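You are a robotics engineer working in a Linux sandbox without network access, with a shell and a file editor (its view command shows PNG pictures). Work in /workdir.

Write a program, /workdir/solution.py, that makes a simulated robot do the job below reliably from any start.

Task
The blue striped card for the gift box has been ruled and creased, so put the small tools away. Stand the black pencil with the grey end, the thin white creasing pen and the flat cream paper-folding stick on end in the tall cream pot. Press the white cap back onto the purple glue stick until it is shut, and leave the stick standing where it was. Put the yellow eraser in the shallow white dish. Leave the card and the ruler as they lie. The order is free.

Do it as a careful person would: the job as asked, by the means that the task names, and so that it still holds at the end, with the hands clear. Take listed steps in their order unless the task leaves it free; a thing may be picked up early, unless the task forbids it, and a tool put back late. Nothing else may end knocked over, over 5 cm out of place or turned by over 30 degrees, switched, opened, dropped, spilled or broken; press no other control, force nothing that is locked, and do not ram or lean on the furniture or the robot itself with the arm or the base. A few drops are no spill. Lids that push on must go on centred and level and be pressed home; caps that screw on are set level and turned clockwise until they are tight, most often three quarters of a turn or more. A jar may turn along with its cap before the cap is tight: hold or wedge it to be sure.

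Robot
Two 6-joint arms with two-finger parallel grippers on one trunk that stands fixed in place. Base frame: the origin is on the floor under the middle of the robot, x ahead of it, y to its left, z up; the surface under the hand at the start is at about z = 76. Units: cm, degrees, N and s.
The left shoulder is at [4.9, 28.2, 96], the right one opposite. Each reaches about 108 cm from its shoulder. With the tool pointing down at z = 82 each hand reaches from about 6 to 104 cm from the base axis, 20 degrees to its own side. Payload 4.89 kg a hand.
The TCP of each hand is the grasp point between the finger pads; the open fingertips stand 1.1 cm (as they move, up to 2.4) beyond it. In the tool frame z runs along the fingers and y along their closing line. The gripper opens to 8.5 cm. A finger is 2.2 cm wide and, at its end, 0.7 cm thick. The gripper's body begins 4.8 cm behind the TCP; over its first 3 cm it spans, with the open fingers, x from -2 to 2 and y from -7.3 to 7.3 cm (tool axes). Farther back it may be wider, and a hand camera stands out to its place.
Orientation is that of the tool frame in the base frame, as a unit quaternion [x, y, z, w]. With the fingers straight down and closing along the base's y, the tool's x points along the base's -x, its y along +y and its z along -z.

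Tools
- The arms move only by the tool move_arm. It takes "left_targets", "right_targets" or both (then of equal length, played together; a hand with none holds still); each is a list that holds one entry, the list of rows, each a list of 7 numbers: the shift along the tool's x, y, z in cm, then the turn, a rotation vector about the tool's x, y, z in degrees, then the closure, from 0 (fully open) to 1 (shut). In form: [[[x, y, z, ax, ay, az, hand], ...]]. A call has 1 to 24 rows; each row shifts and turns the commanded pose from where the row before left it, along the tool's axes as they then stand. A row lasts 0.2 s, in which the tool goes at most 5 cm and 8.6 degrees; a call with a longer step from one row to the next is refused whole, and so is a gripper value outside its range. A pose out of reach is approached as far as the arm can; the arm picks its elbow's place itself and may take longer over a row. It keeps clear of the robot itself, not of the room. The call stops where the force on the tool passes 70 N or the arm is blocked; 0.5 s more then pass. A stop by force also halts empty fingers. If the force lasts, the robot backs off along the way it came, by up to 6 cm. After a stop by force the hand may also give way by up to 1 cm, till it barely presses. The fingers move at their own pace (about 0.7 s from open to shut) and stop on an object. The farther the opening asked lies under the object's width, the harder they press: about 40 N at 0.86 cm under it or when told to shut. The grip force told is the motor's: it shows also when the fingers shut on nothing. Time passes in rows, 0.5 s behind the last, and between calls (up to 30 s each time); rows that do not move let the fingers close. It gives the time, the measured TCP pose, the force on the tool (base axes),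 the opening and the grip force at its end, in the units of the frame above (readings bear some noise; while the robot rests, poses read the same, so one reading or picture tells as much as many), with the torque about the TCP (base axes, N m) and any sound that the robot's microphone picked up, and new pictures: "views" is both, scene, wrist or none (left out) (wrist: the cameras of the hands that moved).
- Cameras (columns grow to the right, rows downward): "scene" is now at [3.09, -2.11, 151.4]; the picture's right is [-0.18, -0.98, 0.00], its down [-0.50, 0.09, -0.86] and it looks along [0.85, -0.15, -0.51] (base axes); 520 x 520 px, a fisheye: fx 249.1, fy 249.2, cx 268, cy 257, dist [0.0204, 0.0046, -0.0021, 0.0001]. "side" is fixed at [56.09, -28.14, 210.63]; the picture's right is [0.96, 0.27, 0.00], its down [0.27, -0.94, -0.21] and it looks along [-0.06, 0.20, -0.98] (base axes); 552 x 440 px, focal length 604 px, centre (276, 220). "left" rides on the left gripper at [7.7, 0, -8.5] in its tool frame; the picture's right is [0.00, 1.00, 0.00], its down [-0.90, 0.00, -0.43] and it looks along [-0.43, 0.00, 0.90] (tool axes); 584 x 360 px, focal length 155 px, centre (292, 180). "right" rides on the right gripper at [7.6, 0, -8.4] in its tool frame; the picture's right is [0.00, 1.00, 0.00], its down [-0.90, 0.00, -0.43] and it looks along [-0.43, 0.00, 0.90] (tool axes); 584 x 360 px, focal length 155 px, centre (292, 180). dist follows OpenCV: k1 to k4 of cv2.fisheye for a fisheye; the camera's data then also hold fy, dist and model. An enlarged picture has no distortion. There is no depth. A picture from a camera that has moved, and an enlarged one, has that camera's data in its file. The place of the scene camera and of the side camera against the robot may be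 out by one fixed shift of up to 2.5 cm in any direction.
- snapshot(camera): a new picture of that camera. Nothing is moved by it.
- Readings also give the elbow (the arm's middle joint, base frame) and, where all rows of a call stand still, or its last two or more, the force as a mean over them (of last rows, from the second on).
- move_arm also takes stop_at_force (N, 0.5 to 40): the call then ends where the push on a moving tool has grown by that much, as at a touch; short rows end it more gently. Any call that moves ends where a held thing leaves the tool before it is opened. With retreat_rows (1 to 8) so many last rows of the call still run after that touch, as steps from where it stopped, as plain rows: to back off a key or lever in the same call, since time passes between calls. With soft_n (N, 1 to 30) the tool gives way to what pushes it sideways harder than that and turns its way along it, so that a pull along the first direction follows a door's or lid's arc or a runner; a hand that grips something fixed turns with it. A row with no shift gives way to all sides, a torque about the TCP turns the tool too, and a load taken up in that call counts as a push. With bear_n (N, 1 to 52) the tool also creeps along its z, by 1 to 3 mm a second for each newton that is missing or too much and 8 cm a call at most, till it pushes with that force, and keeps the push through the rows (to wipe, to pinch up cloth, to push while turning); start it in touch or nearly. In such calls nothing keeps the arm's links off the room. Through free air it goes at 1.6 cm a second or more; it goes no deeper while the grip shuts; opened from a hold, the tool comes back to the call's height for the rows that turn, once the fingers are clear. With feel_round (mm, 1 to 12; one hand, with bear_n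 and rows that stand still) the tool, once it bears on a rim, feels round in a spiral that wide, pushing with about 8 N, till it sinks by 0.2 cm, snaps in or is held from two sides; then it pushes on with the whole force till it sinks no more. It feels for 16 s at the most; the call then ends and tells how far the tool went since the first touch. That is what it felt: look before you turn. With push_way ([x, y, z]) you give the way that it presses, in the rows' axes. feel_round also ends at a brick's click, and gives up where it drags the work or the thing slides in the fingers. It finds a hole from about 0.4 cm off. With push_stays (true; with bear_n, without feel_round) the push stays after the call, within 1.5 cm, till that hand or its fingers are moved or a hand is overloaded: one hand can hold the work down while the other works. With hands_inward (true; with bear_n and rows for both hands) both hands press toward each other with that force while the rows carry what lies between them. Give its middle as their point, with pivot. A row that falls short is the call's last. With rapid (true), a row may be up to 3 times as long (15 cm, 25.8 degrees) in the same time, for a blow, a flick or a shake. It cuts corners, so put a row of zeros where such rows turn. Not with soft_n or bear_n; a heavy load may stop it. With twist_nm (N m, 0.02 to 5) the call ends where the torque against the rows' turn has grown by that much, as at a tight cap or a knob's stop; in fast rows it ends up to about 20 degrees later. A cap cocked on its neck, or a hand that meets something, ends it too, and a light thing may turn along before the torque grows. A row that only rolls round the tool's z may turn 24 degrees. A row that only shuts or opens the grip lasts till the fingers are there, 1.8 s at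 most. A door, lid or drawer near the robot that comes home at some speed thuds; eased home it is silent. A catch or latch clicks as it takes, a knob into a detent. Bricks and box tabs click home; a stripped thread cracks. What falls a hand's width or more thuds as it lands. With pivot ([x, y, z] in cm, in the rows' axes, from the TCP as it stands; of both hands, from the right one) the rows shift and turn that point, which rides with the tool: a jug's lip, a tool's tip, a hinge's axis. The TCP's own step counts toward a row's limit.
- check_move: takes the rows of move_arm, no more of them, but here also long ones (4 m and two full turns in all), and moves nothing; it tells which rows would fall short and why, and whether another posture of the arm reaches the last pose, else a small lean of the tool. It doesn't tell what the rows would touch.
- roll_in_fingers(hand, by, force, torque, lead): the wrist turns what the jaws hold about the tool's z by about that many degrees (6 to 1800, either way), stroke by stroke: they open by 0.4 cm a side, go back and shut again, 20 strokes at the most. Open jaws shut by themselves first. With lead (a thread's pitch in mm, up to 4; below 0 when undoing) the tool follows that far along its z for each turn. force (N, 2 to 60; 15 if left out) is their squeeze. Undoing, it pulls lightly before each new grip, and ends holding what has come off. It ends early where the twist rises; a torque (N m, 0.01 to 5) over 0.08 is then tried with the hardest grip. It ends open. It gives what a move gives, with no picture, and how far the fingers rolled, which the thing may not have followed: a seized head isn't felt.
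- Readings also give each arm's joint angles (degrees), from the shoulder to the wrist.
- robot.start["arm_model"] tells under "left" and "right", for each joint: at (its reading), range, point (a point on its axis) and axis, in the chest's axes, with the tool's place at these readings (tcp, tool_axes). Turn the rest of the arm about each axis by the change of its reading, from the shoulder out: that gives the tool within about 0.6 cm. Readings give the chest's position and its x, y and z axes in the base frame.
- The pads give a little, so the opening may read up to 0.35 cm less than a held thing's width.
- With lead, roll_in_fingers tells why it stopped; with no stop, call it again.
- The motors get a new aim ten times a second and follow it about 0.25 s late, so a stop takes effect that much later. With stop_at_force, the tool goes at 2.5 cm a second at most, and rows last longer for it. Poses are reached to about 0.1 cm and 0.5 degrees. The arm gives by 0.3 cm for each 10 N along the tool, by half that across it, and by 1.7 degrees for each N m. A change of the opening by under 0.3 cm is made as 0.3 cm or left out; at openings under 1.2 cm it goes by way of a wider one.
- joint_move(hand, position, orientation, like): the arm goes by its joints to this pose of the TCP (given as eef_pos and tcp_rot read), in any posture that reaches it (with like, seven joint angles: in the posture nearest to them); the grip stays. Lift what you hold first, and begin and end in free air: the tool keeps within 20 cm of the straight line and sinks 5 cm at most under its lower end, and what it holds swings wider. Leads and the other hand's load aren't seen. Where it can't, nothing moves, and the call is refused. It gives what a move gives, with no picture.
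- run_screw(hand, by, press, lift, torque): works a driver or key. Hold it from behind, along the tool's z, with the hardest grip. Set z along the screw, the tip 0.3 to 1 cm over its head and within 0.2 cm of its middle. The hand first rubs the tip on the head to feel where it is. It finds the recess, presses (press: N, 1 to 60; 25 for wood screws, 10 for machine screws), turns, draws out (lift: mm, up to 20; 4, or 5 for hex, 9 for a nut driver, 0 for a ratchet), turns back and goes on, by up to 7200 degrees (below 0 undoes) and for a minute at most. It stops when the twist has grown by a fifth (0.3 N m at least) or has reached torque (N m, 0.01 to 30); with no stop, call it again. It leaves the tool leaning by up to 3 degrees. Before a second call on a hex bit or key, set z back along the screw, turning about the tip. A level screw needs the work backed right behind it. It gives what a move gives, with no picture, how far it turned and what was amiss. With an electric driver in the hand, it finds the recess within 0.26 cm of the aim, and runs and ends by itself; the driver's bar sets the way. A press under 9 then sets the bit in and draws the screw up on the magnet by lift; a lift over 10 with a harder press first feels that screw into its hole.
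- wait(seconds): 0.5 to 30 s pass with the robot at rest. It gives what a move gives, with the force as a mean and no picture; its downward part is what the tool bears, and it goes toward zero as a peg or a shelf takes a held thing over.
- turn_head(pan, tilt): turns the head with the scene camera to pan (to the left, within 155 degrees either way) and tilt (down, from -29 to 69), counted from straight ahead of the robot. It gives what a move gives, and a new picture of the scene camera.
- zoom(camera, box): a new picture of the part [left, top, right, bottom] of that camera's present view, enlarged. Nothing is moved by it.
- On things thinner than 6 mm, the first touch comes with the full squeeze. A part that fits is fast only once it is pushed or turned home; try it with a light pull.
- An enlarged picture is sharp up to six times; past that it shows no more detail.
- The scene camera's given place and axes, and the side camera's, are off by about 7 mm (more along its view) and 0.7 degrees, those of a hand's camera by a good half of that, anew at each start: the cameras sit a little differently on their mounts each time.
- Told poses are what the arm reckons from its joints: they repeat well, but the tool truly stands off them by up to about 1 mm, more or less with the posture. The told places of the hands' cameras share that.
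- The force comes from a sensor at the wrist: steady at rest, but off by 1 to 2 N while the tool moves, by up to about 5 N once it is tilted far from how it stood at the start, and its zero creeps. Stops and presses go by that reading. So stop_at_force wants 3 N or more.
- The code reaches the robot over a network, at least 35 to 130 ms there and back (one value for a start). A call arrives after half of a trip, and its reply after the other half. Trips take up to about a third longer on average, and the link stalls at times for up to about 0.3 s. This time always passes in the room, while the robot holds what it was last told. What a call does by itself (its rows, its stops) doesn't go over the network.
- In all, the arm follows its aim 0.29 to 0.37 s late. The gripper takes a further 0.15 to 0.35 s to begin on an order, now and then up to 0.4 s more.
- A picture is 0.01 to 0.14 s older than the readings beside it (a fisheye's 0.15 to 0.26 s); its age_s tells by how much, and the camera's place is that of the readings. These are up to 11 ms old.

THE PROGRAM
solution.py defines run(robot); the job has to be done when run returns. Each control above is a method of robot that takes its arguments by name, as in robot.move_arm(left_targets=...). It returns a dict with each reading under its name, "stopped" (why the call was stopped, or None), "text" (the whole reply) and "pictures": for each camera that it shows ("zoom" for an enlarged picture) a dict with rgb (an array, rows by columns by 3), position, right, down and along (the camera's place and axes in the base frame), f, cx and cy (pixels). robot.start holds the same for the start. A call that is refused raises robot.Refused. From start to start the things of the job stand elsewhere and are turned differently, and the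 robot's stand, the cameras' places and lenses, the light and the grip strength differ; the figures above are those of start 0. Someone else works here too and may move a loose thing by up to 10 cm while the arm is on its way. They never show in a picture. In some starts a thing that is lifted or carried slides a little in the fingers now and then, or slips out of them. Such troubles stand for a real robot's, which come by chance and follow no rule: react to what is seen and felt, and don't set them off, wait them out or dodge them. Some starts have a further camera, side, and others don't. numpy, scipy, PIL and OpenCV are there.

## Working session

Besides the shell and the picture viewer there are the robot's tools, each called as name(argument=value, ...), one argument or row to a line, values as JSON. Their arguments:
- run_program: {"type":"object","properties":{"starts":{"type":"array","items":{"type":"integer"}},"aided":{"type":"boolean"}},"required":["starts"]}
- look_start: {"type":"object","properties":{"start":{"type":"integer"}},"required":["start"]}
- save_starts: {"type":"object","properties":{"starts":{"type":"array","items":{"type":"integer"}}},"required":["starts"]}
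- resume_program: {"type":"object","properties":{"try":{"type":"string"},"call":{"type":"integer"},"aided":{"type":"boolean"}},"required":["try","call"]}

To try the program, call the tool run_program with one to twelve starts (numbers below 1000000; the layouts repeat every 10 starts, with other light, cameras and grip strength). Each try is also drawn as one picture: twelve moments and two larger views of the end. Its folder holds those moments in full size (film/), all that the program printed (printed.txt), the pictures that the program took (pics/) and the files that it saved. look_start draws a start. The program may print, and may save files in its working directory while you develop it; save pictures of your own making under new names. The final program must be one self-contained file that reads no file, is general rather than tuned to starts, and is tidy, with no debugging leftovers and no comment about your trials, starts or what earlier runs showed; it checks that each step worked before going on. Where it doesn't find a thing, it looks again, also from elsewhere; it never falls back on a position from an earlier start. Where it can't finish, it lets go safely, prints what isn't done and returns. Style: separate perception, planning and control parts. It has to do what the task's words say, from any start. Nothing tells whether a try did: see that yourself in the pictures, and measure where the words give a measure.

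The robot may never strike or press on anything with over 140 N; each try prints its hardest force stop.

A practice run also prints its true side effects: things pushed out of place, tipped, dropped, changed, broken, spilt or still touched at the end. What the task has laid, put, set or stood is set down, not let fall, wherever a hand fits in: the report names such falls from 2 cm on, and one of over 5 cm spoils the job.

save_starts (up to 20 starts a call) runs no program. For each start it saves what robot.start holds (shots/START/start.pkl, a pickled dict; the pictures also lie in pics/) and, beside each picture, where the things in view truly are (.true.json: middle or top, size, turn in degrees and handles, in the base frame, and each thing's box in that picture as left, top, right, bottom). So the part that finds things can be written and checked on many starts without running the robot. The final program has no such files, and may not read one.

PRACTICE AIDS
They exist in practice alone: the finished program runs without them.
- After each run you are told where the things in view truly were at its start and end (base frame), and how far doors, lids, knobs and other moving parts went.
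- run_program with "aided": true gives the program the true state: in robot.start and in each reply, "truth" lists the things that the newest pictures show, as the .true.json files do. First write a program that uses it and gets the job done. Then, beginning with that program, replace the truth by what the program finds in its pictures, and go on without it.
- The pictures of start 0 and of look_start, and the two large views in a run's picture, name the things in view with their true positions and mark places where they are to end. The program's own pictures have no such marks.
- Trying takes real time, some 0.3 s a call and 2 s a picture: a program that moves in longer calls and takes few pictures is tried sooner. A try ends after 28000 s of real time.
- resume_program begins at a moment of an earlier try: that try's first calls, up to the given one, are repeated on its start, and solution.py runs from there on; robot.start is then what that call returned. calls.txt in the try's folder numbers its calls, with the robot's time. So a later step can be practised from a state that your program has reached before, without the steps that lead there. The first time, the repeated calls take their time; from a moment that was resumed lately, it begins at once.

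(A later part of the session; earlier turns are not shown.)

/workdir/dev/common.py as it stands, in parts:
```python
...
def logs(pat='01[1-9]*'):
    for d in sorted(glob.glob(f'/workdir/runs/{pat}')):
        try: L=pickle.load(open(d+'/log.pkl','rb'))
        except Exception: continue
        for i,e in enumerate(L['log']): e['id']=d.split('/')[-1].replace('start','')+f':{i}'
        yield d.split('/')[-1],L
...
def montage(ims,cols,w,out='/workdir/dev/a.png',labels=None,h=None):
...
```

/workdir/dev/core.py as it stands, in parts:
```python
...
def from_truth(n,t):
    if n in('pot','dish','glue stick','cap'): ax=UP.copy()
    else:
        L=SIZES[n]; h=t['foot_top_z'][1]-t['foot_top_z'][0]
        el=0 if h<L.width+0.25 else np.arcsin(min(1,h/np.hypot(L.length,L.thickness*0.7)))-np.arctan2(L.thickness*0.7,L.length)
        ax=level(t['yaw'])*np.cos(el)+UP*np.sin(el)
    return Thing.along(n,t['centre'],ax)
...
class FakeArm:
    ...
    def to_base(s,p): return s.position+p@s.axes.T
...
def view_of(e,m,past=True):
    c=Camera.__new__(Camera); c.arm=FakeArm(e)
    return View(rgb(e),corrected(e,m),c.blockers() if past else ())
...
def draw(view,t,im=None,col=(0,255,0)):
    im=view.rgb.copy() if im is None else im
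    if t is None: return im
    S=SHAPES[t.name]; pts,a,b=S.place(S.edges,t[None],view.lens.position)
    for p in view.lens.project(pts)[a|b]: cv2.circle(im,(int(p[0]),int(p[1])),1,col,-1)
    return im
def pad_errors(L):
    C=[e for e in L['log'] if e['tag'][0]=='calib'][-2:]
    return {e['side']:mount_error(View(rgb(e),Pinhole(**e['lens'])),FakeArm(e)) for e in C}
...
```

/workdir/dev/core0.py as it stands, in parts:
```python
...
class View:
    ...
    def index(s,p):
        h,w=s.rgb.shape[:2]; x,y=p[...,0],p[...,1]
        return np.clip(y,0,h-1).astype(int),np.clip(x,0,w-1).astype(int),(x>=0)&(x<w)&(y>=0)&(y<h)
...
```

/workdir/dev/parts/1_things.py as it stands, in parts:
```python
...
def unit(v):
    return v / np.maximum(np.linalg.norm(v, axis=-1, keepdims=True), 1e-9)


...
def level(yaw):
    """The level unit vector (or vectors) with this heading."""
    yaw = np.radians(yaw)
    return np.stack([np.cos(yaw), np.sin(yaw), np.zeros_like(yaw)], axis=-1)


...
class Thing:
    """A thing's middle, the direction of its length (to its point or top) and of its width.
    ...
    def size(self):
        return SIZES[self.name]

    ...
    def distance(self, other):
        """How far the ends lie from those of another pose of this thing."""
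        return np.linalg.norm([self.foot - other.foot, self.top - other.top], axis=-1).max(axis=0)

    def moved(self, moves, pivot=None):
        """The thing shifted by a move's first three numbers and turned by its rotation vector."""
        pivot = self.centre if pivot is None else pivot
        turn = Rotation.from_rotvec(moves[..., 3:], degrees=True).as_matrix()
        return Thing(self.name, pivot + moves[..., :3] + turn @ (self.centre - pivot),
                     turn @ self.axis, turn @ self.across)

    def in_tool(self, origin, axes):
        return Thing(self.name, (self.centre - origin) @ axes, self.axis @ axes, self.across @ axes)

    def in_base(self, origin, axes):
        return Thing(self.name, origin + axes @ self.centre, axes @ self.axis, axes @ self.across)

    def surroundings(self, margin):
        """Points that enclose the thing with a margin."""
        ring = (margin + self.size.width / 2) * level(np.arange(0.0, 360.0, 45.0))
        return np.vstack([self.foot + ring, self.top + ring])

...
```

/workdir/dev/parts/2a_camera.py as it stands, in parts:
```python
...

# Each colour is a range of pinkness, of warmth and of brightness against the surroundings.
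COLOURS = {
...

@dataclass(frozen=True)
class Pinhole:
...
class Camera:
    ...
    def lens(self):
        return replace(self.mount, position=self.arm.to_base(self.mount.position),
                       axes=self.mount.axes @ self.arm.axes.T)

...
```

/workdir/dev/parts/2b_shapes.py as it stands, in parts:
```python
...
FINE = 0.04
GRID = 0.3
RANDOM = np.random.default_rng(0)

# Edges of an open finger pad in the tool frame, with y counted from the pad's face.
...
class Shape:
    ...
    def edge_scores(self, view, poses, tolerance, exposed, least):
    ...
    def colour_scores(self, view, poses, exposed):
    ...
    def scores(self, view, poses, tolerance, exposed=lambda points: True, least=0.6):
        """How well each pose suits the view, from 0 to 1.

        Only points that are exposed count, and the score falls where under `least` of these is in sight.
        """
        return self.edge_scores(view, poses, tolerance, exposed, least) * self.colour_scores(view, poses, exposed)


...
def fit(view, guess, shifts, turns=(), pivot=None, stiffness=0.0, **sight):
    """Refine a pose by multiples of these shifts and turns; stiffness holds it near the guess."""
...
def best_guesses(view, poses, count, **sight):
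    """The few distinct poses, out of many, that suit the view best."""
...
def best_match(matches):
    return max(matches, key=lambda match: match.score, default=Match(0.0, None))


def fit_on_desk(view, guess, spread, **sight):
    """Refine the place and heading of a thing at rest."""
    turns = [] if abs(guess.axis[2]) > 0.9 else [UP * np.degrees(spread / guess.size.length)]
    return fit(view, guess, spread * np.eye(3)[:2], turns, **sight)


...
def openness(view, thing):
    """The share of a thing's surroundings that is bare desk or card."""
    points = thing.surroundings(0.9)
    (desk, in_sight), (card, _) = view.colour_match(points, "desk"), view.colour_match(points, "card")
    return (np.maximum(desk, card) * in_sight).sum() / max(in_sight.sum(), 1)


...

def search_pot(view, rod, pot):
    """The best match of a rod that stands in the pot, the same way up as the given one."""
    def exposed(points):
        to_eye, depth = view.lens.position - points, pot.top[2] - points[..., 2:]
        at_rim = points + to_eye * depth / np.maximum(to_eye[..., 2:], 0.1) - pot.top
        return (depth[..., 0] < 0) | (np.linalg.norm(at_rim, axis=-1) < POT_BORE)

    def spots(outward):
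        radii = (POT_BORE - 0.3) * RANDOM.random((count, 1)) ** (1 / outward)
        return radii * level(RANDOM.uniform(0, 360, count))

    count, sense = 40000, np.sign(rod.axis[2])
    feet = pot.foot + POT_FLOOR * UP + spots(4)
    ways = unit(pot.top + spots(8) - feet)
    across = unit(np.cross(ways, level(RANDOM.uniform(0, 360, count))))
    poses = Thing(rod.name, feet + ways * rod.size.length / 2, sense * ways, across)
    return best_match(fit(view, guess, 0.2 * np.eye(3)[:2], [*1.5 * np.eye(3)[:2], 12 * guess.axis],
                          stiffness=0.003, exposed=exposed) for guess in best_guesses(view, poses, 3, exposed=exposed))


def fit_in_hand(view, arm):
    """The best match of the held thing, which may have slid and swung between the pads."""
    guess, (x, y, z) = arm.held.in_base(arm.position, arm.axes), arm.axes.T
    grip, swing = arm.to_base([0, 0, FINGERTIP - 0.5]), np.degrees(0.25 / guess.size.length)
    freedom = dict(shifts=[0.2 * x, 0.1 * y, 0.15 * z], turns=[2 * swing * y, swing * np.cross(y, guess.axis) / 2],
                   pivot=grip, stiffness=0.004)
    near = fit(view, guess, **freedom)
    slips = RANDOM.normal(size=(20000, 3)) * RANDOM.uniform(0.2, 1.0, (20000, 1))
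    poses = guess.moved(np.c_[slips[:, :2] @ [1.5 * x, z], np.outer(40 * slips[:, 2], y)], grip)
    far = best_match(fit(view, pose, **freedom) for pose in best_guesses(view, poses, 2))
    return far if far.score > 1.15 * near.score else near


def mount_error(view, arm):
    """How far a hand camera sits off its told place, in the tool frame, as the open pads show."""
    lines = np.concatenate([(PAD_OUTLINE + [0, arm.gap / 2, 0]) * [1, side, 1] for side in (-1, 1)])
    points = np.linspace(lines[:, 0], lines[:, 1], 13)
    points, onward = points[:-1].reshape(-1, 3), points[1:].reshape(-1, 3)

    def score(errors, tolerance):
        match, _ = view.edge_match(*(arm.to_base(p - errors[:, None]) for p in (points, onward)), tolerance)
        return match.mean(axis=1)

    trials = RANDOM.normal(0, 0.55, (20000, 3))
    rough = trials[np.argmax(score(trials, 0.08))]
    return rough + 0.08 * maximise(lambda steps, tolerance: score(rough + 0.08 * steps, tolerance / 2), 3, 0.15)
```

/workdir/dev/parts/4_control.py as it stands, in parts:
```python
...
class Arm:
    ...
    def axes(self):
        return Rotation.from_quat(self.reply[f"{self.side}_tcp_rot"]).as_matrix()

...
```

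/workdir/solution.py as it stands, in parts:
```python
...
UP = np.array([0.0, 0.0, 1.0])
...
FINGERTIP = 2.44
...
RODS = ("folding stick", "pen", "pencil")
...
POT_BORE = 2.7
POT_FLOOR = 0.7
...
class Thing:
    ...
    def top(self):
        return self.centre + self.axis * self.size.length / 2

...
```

View /workdir/dev/a.png

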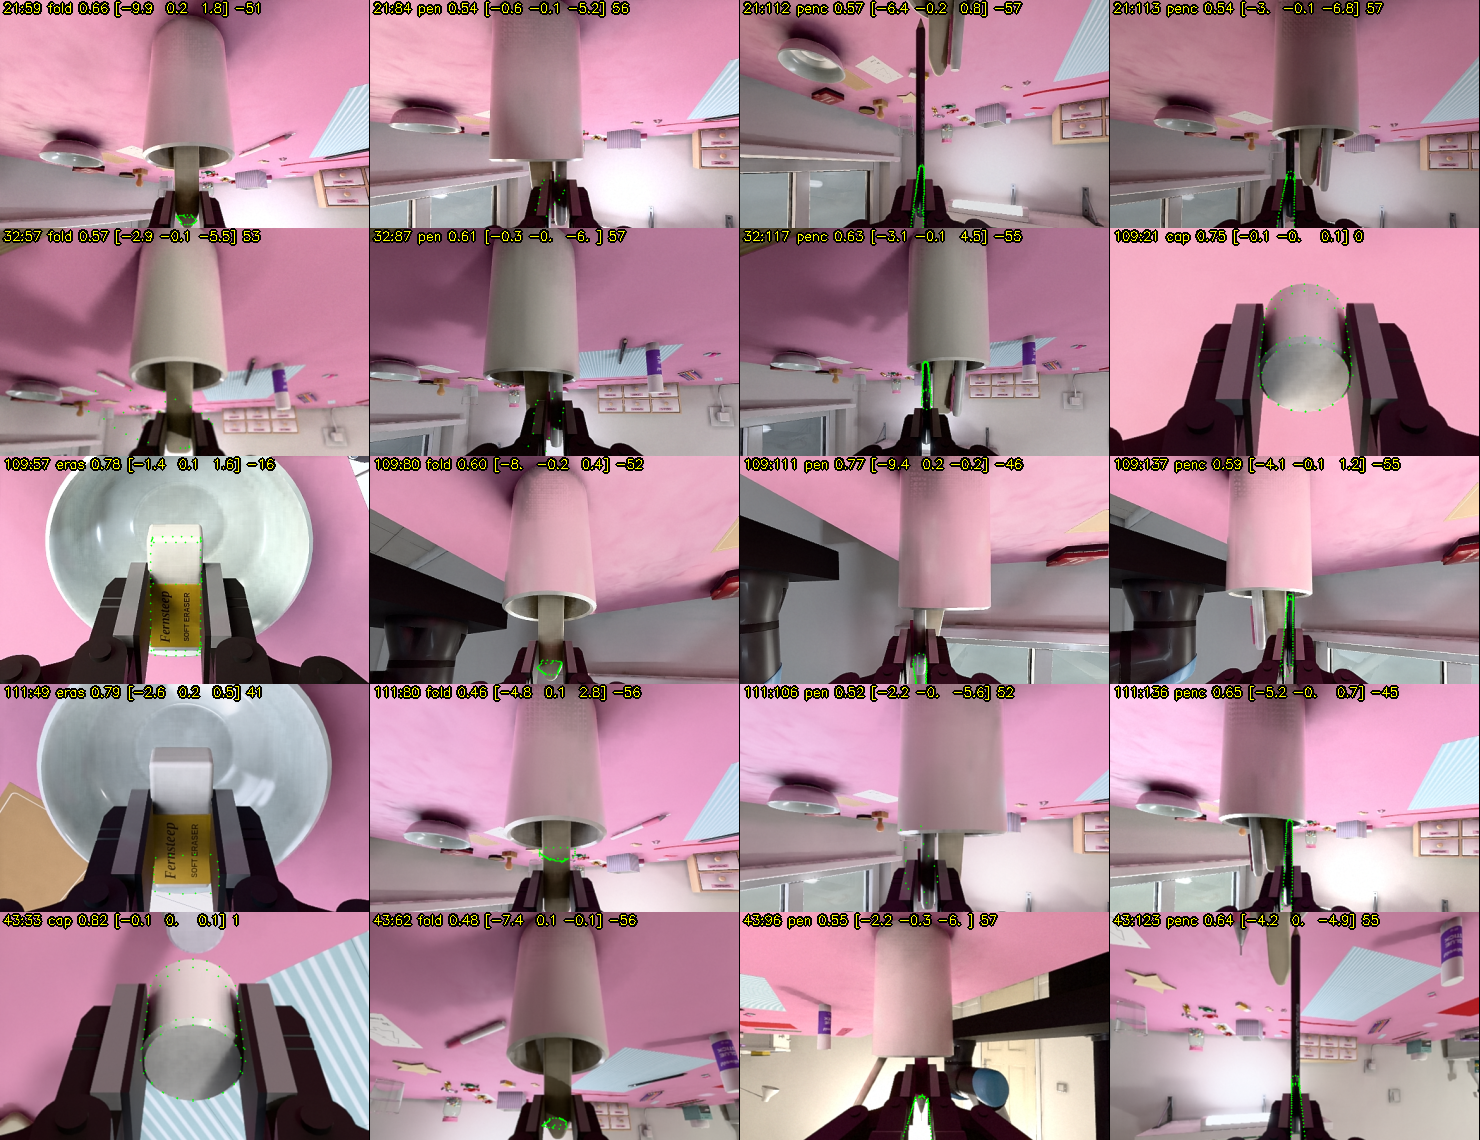

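View /workdir/dev/b.png

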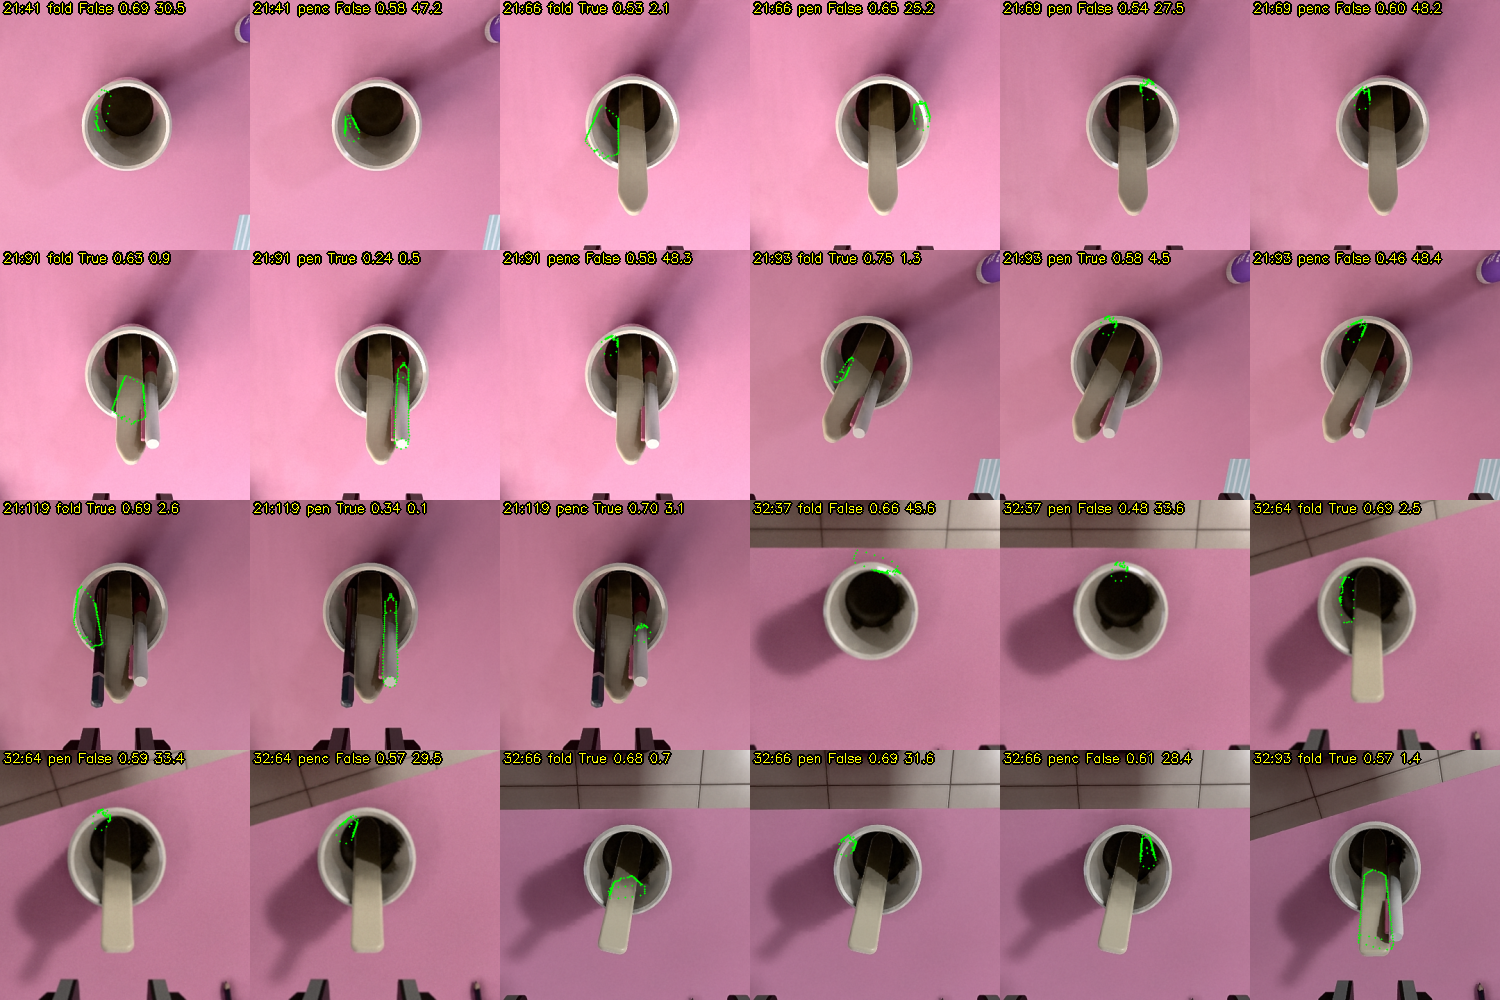

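```bash
cd /workdir/dev; python - <<'E'
s=open('parts/2b_shapes.py').read()
s=s.replace('''        Only points that are exposed count, and the score falls where under `least` of these is in sight.
        """
        return self.edge_scores(view, poses, tolerance, exposed, least) * self.colour_scores(view, poses, exposed)
''','''        Only points that are exposed count. The score falls where under `least` of these is in sight,
        and for a rod that is seen end on.
        """
        scores = self.edge_scores(view, poses, tolerance, exposed, least) * self.colour_scores(view, poses, exposed)
        broadside = np.linalg.norm(np.cross(poses.axis, unit(view.lens.position - poses.centre)), axis=1)
        return scores * np.minimum(broadside / 0.33, 1.0) if self.name in RODS else scores
''')
s=s.replace('''        return (depth[..., 0] < 0) | (np.linalg.norm(at_rim, axis=-1) < POT_BORE)
''','''        return depth[..., 0] < LIT_DEPTH * (np.linalg.norm(at_rim, axis=-1) < POT_BORE)
''').replace("GRID = 0.3\n","GRID = 0.3\nLIT_DEPTH = 3.0\n")
a=s.index('def fit_in_hand'); b=s.index('def mount_error')
s=s[:a]+'''def fit_in_hand(view, arm):
    """The best match of the held thing: as it was, slid a little, or swung far between the pads."""
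    guess, (x, y, z) = arm.held.in_base(arm.position, arm.axes), arm.axes.T
    grip, swing = arm.to_base([0, 0, FINGERTIP - 0.5]), np.degrees(0.1 / guess.size.length)
    firm = dict(shifts=[0.15 * x, 0.1 * y], turns=[swing * np.cross(y, guess.axis)], pivot=grip, stiffness=0.004)
    loose = dict(firm, shifts=[0.3 * x, 0.1 * y, 0.3 * z], turns=[*firm["turns"], 7 * swing * y])
    slips = RANDOM.normal(size=(20000, 3)) * RANDOM.uniform(0.1, 1.0, (20000, 1))
    poses = guess.moved(np.c_[slips[:, :2] @ [x, 0.7 * z], np.outer(25 * slips[:, 2], y)], grip)
    slid = best_match(fit(view, pose, **loose) for pose in [guess, *best_guesses(view, poses, 1)])
    return fit(view, guess, **firm), slid


'''+s[b:]
open('parts/2b_shapes.py','w').write(s)
E
cat > t_held.py <<'E'
from core import *
np.set_printoptions(suppress=True,linewidth=160)
R=defaultdict(list); bad=[]; rel=[]
for run,L in logs(sys.argv[1]):
    m=pad_errors(L)
    for k,e in enumerate(L['log']):
        if e['tag'][0]!='held': continue
        n=e['tag'][1]
        if n in RODS and e['truth'][n]['foot_top_z'][0]<77.5 and e['truth'][n]['centre'][2]>82: continue
        v=view_of(e,m[e['side']],False); a=FakeArm(e); t0=time.process_time()
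        a.to_base=lambda p,a=a: a.position+np.array(p)@a.axes.T
        (sc,t),(s2,t2)=fit_in_hand(v,a); h=t.in_tool(a.position,a.axes); err=(t.centre-e['truth'][n]['centre'])@a.axes; err2=(t2.centre-e['truth'][n]['centre'])@a.axes
        ang=np.degrees(np.cross(a.held.axis,t2.axis@a.axes)[1])
        R[n].append((sc,s2/sc,*err,*err2,ang,time.process_time()-t0))
        if sc<0.45 or s2/sc>1.15: bad.append((draw(v,t2,draw(v,t),(255,255,0)),f"{e['id'][4:]} {n[:4]} {sc:.2f} {s2:.2f} {err2.round(1)} {ang:.0f}"))
        f=L['log'][k+1]
        if f['tag']==('measure','glue stick'):
            g=from_truth('glue stick',f['truth']['glue stick']); es=(fit_on_desk(view_of(f,m[e['side']]),g,0.3).thing.centre-g.centre)@a.axes; rel.append(np.r_[es[:2],(err-es)[:2]])
for n,r in R.items():
    r=np.array(r); print(n,len(r),'score',np.percentile(r[:,0],(0,10,50)).round(2),'t',r[:,-1].mean().round(2)); print('  mean',r[:,1:9].mean(0).round(2),'\n  sd  ',r[:,1:9].std(0).round(2),'\n  max ',np.abs(r[:,1:9]).max(0).round(2))
print(np.round(rel,2).T)
if bad: montage([b[0] for b in bad[:20]],4,370,labels=[b[1] for b in bad[:20]])
E
export OMP_NUM_THREADS=1 OPENBLAS_NUM_THREADS=1; python t_held.py '01[12]*' > /tmp/s.txt 2>&1 & python t_pot.py '01[12]*'; wait; cat /tmp/s.txt
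```

```text
('above', 'folding stick', False) 10 score [0.23 0.26 0.29 0.38 0.41] err  t 0.88
('above', 'folding stick', True) 51 score [0.53 0.64 0.72 0.77 0.82] err [0.26 1.28 1.75] t 0.87
('above', 'pen', False) 30 score [0.14 0.25 0.41 0.45 0.49] err  t 0.71
('above', 'pen', True) 31 score [0.27 0.42 0.81 0.88 0.89] err [0.33 0.87 0.98] t 0.69
('above', 'pencil', False) 52 score [0.04 0.09 0.26 0.45 0.5 ] err  t 0.9
('above', 'pencil', True) 9 score [0.29 0.33 0.67 0.7  0.76] err [0.78 2.98 3.28] t 0.89
('side', 'folding stick', True) 29 score [0.66 0.74 0.82 0.86 0.94] err [0.23 0.44 3.09] t 0.9
('side', 'pen', False) 10 score [0.13 0.25 0.42 0.49 0.51] err  t 0.72
('side', 'pen', True) 19 score [0.74 0.78 0.85 0.92 0.93] err [0.28 0.61 1.07] t 0.72
('side', 'pencil', False) 20 score [0.07 0.1  0.19 0.27 0.32] err  t 0.89
('side', 'pencil', True) 9 score [0.26 0.43 0.71 0.84 0.89] err [0.24 0.65 0.86] t 0.89
cap 20 score [0.52 0.74 0.77] t 0.36
  mean [ 1.02 -0.07  0.03  0.07 -0.11  0.03  0.12  0.53] 
  sd   [0.02 0.08 0.05 0.03 0.07 0.04 0.05 1.13] 
  max  [1.08 0.21 0.11 0.12 0.21 0.11 0.24 5.23]
folding stick 20 score [0.47 0.62 0.68] t 0.44
  mean [ 1.08  0.06  0.01 -0.02  0.17  0.02  0.26 -1.42] 
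  sd   [0.1  0.12 0.06 0.08 0.19 0.08 0.41 2.08] 
  max  [1.46 0.31 0.12 0.31 0.72 0.24 1.97 6.11]
pen 20 score [0.43 0.54 0.68] t 0.37
  mean [ 1.04  0.04  0.02 -0.04  0.04  0.03 -0.11 -0.42] 
  sd   [0.05 0.07 0.14 0.09 0.09 0.15 0.19 1.88] 
  max  [1.21 0.16 0.25 0.29 0.28 0.27 0.72 4.46]
pencil 18 score [0.35 0.43 0.6 ] t 0.45
  mean [ 1.08  0.01  0.01 -0.03 -0.14  0.01  0.24 -2.26] 
  sd   [ 0.11  0.09  0.08  0.07  0.96  0.09  0.47 11.78] 
  max  [ 1.44  0.29  0.2   0.2   3.76  0.2   1.32 46.39]
eraser 14 score [0.52 0.57 0.59] t 0.31
  mean [ 1.13 -0.   -0.02  0.05 -0.63  0.02  0.67 -2.7 ] 
  sd   [ 0.11  0.04  0.06  0.04  0.39  0.04  0.57 13.19] 
  max  [ 1.44  0.1   0.13  0.11  1.17  0.09  1.5  41.21]
[[-0.13 -0.04 -0.04 -0.07 -0.01  0.06  0.04  0.06 -0.07 -0.12]
 [ 0.    0.04 -0.    0.05  0.01  0.04  0.04 -0.03  0.11 -0.01]
 [-0.08 -0.01 -0.02 -0.08 -0.02 -0.02 -0.03 -0.05 -0.13  0.  ]
 [ 0.02  0.05  0.02 -0.04  0.    0.05  0.   -0.03 -0.05  0.05]]
```

View /workdir/dev/a.png

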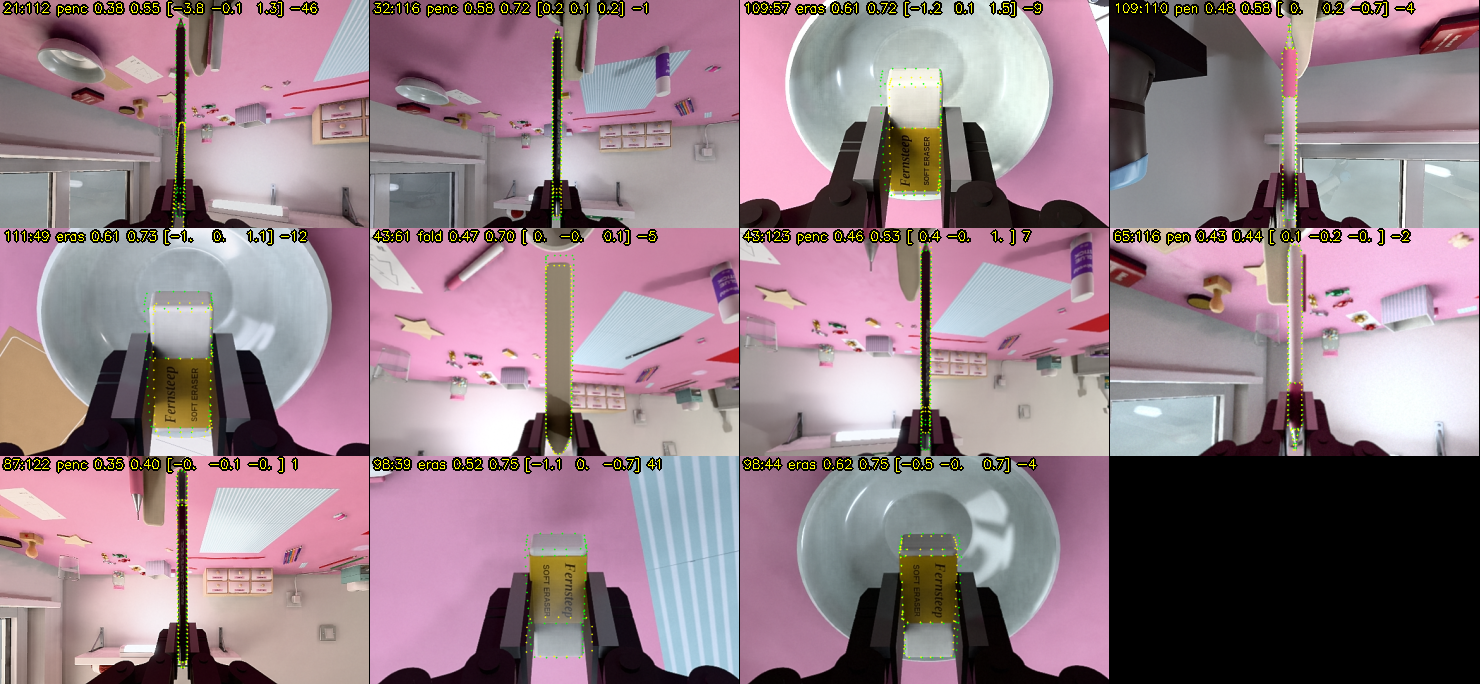

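View /workdir/dev/b.png

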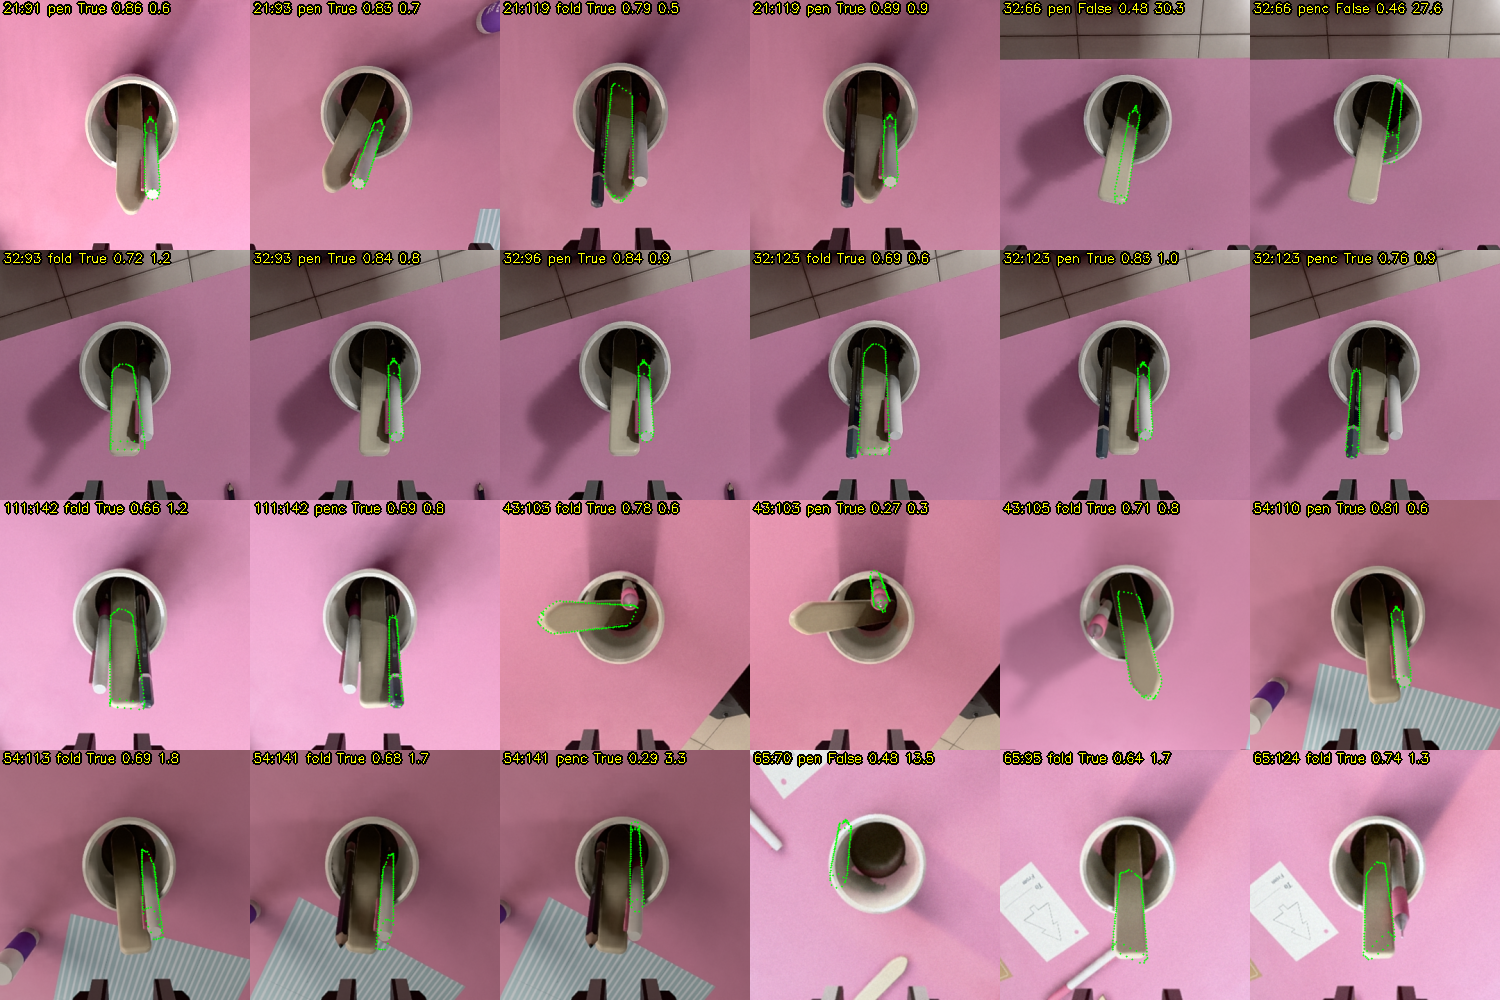

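```bash
cd /workdir/dev; python - <<'E'
s=open('parts/2a_camera.py').read()
a=s.index('# Each colour is a range'); b=s.index('@dataclass(frozen=True)')
s=s[:a]+'''# A colour is one or more ranges of pinkness, of warmth and of brightness against the surroundings.
LIT = (-0.8, 3.0)
COLOURS = {
    "white": [((-0.05, 0.07), (-0.07, 0.19), LIT)],
    "cream": [((-0.05, 0.09), (0.07, 0.36), LIT)],
    "mirrored white": [((-0.02, 0.18), (-0.04, 0.26), LIT)],
    "shaded white": [((-0.13, 0.04), (0.0, 0.6), (-3.0, 0.0))],
    "yellow": [((-2.0, 0.03), (0.33, 4.0), LIT)],
    "purple": [((0.27, 2.0), (-1.0, 0.03), (-1.2, 3.0))],
    "rose": [((0.24, 0.7), (0.19, 0.56), LIT)],
    "grey": [((-0.06, 0.13), (-0.45, 0.14), (-3.0, 0.0))],
    "black": [((-0.06, 0.22), (-0.45, 0.2), (-3.0, -0.4)), ((-0.06, 0.5), (-0.2, 0.35), (-3.0, -1.0))],
    "desk": [((0.16, 0.33), (0.08, 0.31), LIT)],
    "card": [((-0.06, 0.01), (-0.22, -0.02), LIT)],
}
COLOURS["bare"] = COLOURS["desk"] + COLOURS["card"]
COLOUR_SLACK = np.array([0.06, 0.08, 0.25], np.float32)


def colour_match(tints, colour):
    """How well tints suit a colour, from 0 to 1."""
    misses = [(np.maximum(low - tints, tints - high) / COLOUR_SLACK).max(axis=-1)
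              for low, high in np.array(COLOURS[colour], np.float32).transpose(0, 2, 1)]
    return np.clip(1 - np.min(misses, axis=0), 0, 1)


'''+s[b:]
open('parts/2a_camera.py','w').write(s)
s=open('parts/2b_shapes.py').read()
s=s.replace('''    points = thing.surroundings(0.9)
    (desk, in_sight), (card, _) = view.colour_match(points, "desk"), view.colour_match(points, "card")
    return (np.maximum(desk, card) * in_sight).sum() / max(in_sight.sum(), 1)
''','''    bare, in_sight = view.colour_match(thing.surroundings(0.9), "bare")
    return (bare * in_sight).sum() / max(in_sight.sum(), 1)
''')
a=s.index('def search_pot'); b=s.index('def mount_error')
s=s[:a]+'''def search_pot(view, rod, pot):
    """The best match of a rod that leans in the pot, the same way up as it was and not far from there."""
    def exposed(points):
        to_eye, depth = view.lens.position - points, pot.top[2] - points[..., 2:]
        at_rim = points + to_eye * depth / np.maximum(to_eye[..., 2:], 0.1) - pot.top
        return depth[..., 0] < LIT_DEPTH * (np.linalg.norm(at_rim, axis=-1) < POT_BORE)

    def directions():
        return level(RANDOM.uniform(0, 360, TRIALS))

    def near_wall():
        return (POT_BORE - 0.3 - RANDOM.exponential(0.2, (TRIALS, 1))) * directions()

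    feet = pot.foot + POT_FLOOR * UP + near_wall()
    ways = unit(pot.top + near_wall() - feet)
    poses = Thing(rod.name, feet + ways * rod.size.length / 2, np.copysign(1, rod.axis[2]) * ways,
                  unit(np.cross(ways, directions())))
    nearest = poses[np.argsort(poses.distance(rod))[:TRIALS // 50]]
    guesses = best_guesses(view, nearest, 1, exposed=exposed) + best_guesses(view, poses, 3, exposed=exposed)
    matches = [fit(view, guess, 0.15 * np.eye(3)[:2], [*np.eye(3)[:2], 12 * guess.axis], stiffness=0.003,
                   exposed=exposed) for guess in guesses]
    return max(matches, key=lambda match: match.score - 0.04 * min(match.thing.distance(rod), 5.0))


def fit_in_hand(view, arm):
    """The best match of the held thing, which may have slid and swung between the pads."""
    guess, (x, y, z) = arm.held.in_base(arm.position, arm.axes), arm.axes.T
    grip, swing = arm.to_base([0, 0, FINGERTIP - 0.5]), np.degrees(0.1 / guess.size.length)
    slides = np.array([0.3 * guess.axis, 0.12 * np.cross(y, guess.axis), 0.1 * y])
    freedom = dict(shifts=slides, turns=[swing * np.cross(y, guess.axis), 3.0 * y], pivot=grip, stiffness=0.004)
    slips = RANDOM.normal(size=(TRIALS, 3)) * RANDOM.uniform(0.3, 3.0, (TRIALS, 1))
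    poses = guess.moved(np.c_[slips[:, :2] @ slides[:2], np.outer(7.0 * slips[:, 2], y)], grip)
    near, far = (fit(view, pose, **freedom) for pose in [guess, *best_guesses(view, poses, 1)])
    return far if far.score > near.score + 0.04 * far.thing.distance(near.thing) ** 0.5 + 0.02 else near


'''+s[b:]
s=s.replace("LIT_DEPTH = 3.0\n","LIT_DEPTH = 3.0\nTRIALS = 20000\n").replace("(20000, 3)","(TRIALS, 3)").replace("guess, (x, y, z) = arm.held.in_base(arm.position, arm.axes), arm.axes.T","guess, y = arm.held.in_base(arm.position, arm.axes), arm.axes[:, 1]")
open('parts/2b_shapes.py','w').write(s)
E
cat > t_held.py <<'E'
from core import *
np.set_printoptions(suppress=True,linewidth=160)
R=defaultdict(list); bad=[]
for run,L in logs(sys.argv[1]):
    m=pad_errors(L)
    for k,e in enumerate(L['log']):
        if e['tag'][0]!='held': continue
        n=e['tag'][1]
        if n=='eraser' or n in RODS and e['truth'][n]['foot_top_z'][0]<77.5 and e['truth'][n]['centre'][2]>82: continue
        v=view_of(e,m[e['side']],False)
        for pert in(0,1):
            a=FakeArm(e); a.to_base=lambda p,a=a: a.position+np.array(p)@a.axes.T; h0=a.held
            if pert: a.held=a.held.moved(np.r_[a.held.axis*RANDOM.choice([-1,1])*RANDOM.uniform(0.2,0.7),0,RANDOM.normal(0,8),0],np.array([0,0,2.]))
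            sc,t=fit_in_hand(v,a); err=(t.centre-e['truth'][n]['centre'])@a.axes; ang=np.degrees(np.cross(h0.axis,t.axis@a.axes)[1])
            R[n,pert].append((sc,*err,ang))
            if sc<0.45 or np.abs(err).max()>0.5: bad.append((draw(v,t),f"{e['id'][4:]} {n[:4]} {pert} {sc:.2f} {err.round(1)} {ang:.0f}"))
for n,r in R.items():
    r=np.array(r); print(n,len(r),'score',np.percentile(r[:,0],(0,10,50)).round(2),'mean',r[:,1:9].mean(0).round(2),'sd',r[:,1:9].std(0).round(2),'max',np.abs(r[:,1:9]).max(0).round(2))
print([b[1] for b in bad])
E
export OMP_NUM_THREADS=1 OPENBLAS_NUM_THREADS=1; python t_held.py '01[12]*' > /tmp/s.txt 2>&1 & python t_pot.py '01[12]*'; wait; cat /tmp/s.txt
```

```text
('above', 'folding stick', False) 10 score [0.17 0.2  0.26 0.34 0.36] err  t 0.75
('above', 'folding stick', True) 51 score [0.6  0.67 0.72 0.79 0.81] err [0.14 0.28 1.71] t 0.74
('above', 'pen', False) 30 score [0.14 0.19 0.36 0.44 0.48] err  t 0.62
('above', 'pen', True) 31 score [0.26 0.41 0.83 0.88 0.9 ] err [0.32 0.9  1.16] t 0.6
('above', 'pencil', False) 52 score [0.04 0.1  0.27 0.44 0.47] err  t 0.82
('above', 'pencil', True) 9 score [0.4  0.42 0.7  0.77 0.78] err [0.43 1.01 1.38] t 0.83
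('side', 'folding stick', True) 29 score [0.66 0.72 0.8  0.86 0.92] err [0.19 0.44 1.38] t 0.76
('side', 'pen', False) 10 score [0.14 0.25 0.4  0.44 0.45] err  t 0.61
('side', 'pen', True) 19 score [0.72 0.78 0.84 0.92 0.95] err [0.3  0.75 1.11] t 0.61
('side', 'pencil', False) 20 score [0.07 0.12 0.19 0.29 0.34] err  t 0.82
('side', 'pencil', True) 9 score [0.44 0.48 0.75 0.85 0.91] err [0.18 0.57 0.97] t 0.84
('cap', 0) 20 score [0.53 0.75 0.77] mean [-0.1   0.03  0.1   0.5 ] sd [0.06 0.05 0.05 0.91] max [0.2  0.12 0.21 4.14]
('cap', 1) 20 score [0.54 0.75 0.77] mean [-0.09  0.03  0.09  0.32] sd [0.07 0.05 0.05 0.39] max [0.2  0.12 0.17 1.04]
('folding stick', 0) 20 score [0.62 0.66 0.71] mean [ 0.11  0.01  0.13 -0.98] sd [0.11 0.06 0.09 1.26] max [0.32 0.12 0.28 4.93]
('folding stick', 1) 20 score [0.58 0.63 0.71] mean [ 0.15  0.02  0.18 -0.86] sd [0.28 0.07 0.3  2.71] max [0.82 0.14 1.18 6.81]
('pen', 0) 20 score [0.36 0.54 0.7 ] mean [ 0.03  0.02 -0.07  0.19] sd [0.07 0.15 0.1  1.57] max [0.15 0.26 0.24 5.02]
('pen', 1) 20 score [0.35 0.55 0.68] mean [-0.01  0.03 -0.05 -0.39] sd [0.12 0.14 0.35 4.52] max [ 0.26  0.27  0.82 12.68]
('pencil', 0) 18 score [0.55 0.61 0.72] mean [ 0.1   0.02  0.08 -0.34] sd [0.3  0.08 0.17 2.15] max [1.15 0.2  0.58 5.42]
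('pencil', 1) 18 score [0.55 0.59 0.71] mean [ 0.23  0.01  0.16 -0.62] sd [0.33 0.07 0.35 3.41] max [ 0.95  0.14  0.96 11.32]
['21:78 pen 1 0.66 [-0.2  0.1 -0.8] 12', '21:112 penc 0 0.66 [ 1.2 -0.1  0.6] -5', '21:112 penc 1 0.64 [ 0.8 -0.1  0.6] -3', '32:116 penc 1 0.79 [0.7 0.1 0.8] -6', '111:105 pen 1 0.67 [ 0.   0.2 -0.7] -1', '111:128 penc 0 0.69 [-0.5  0.1 -0. ] 5', '43:84 pen 1 0.64 [-0.3 -0.1  0.8] -13', '43:123 penc 1 0.64 [ 0.9 -0.   0.7] -2', '65:83 fold 1 0.78 [ 0.8 -0.   0.7] -6', '65:116 pen 0 0.36 [ 0.  -0.2  0. ] -1', '65:116 pen 1 0.35 [ 0.2 -0.2 -0.1] 2', '76:80 fold 1 0.70 [ 0.8 -0.1  1.2] -7', '76:101 pen 1 0.69 [-0.1 -0.1  0.5] -6', '76:133 penc 1 0.55 [ 0.5 -0.1 -1. ] 11', '87:57 fold 1 0.71 [0.5 0.1 0.5] -4', '98:120 penc 1 0.73 [ 0.7 -0.   0.3] -2']
```

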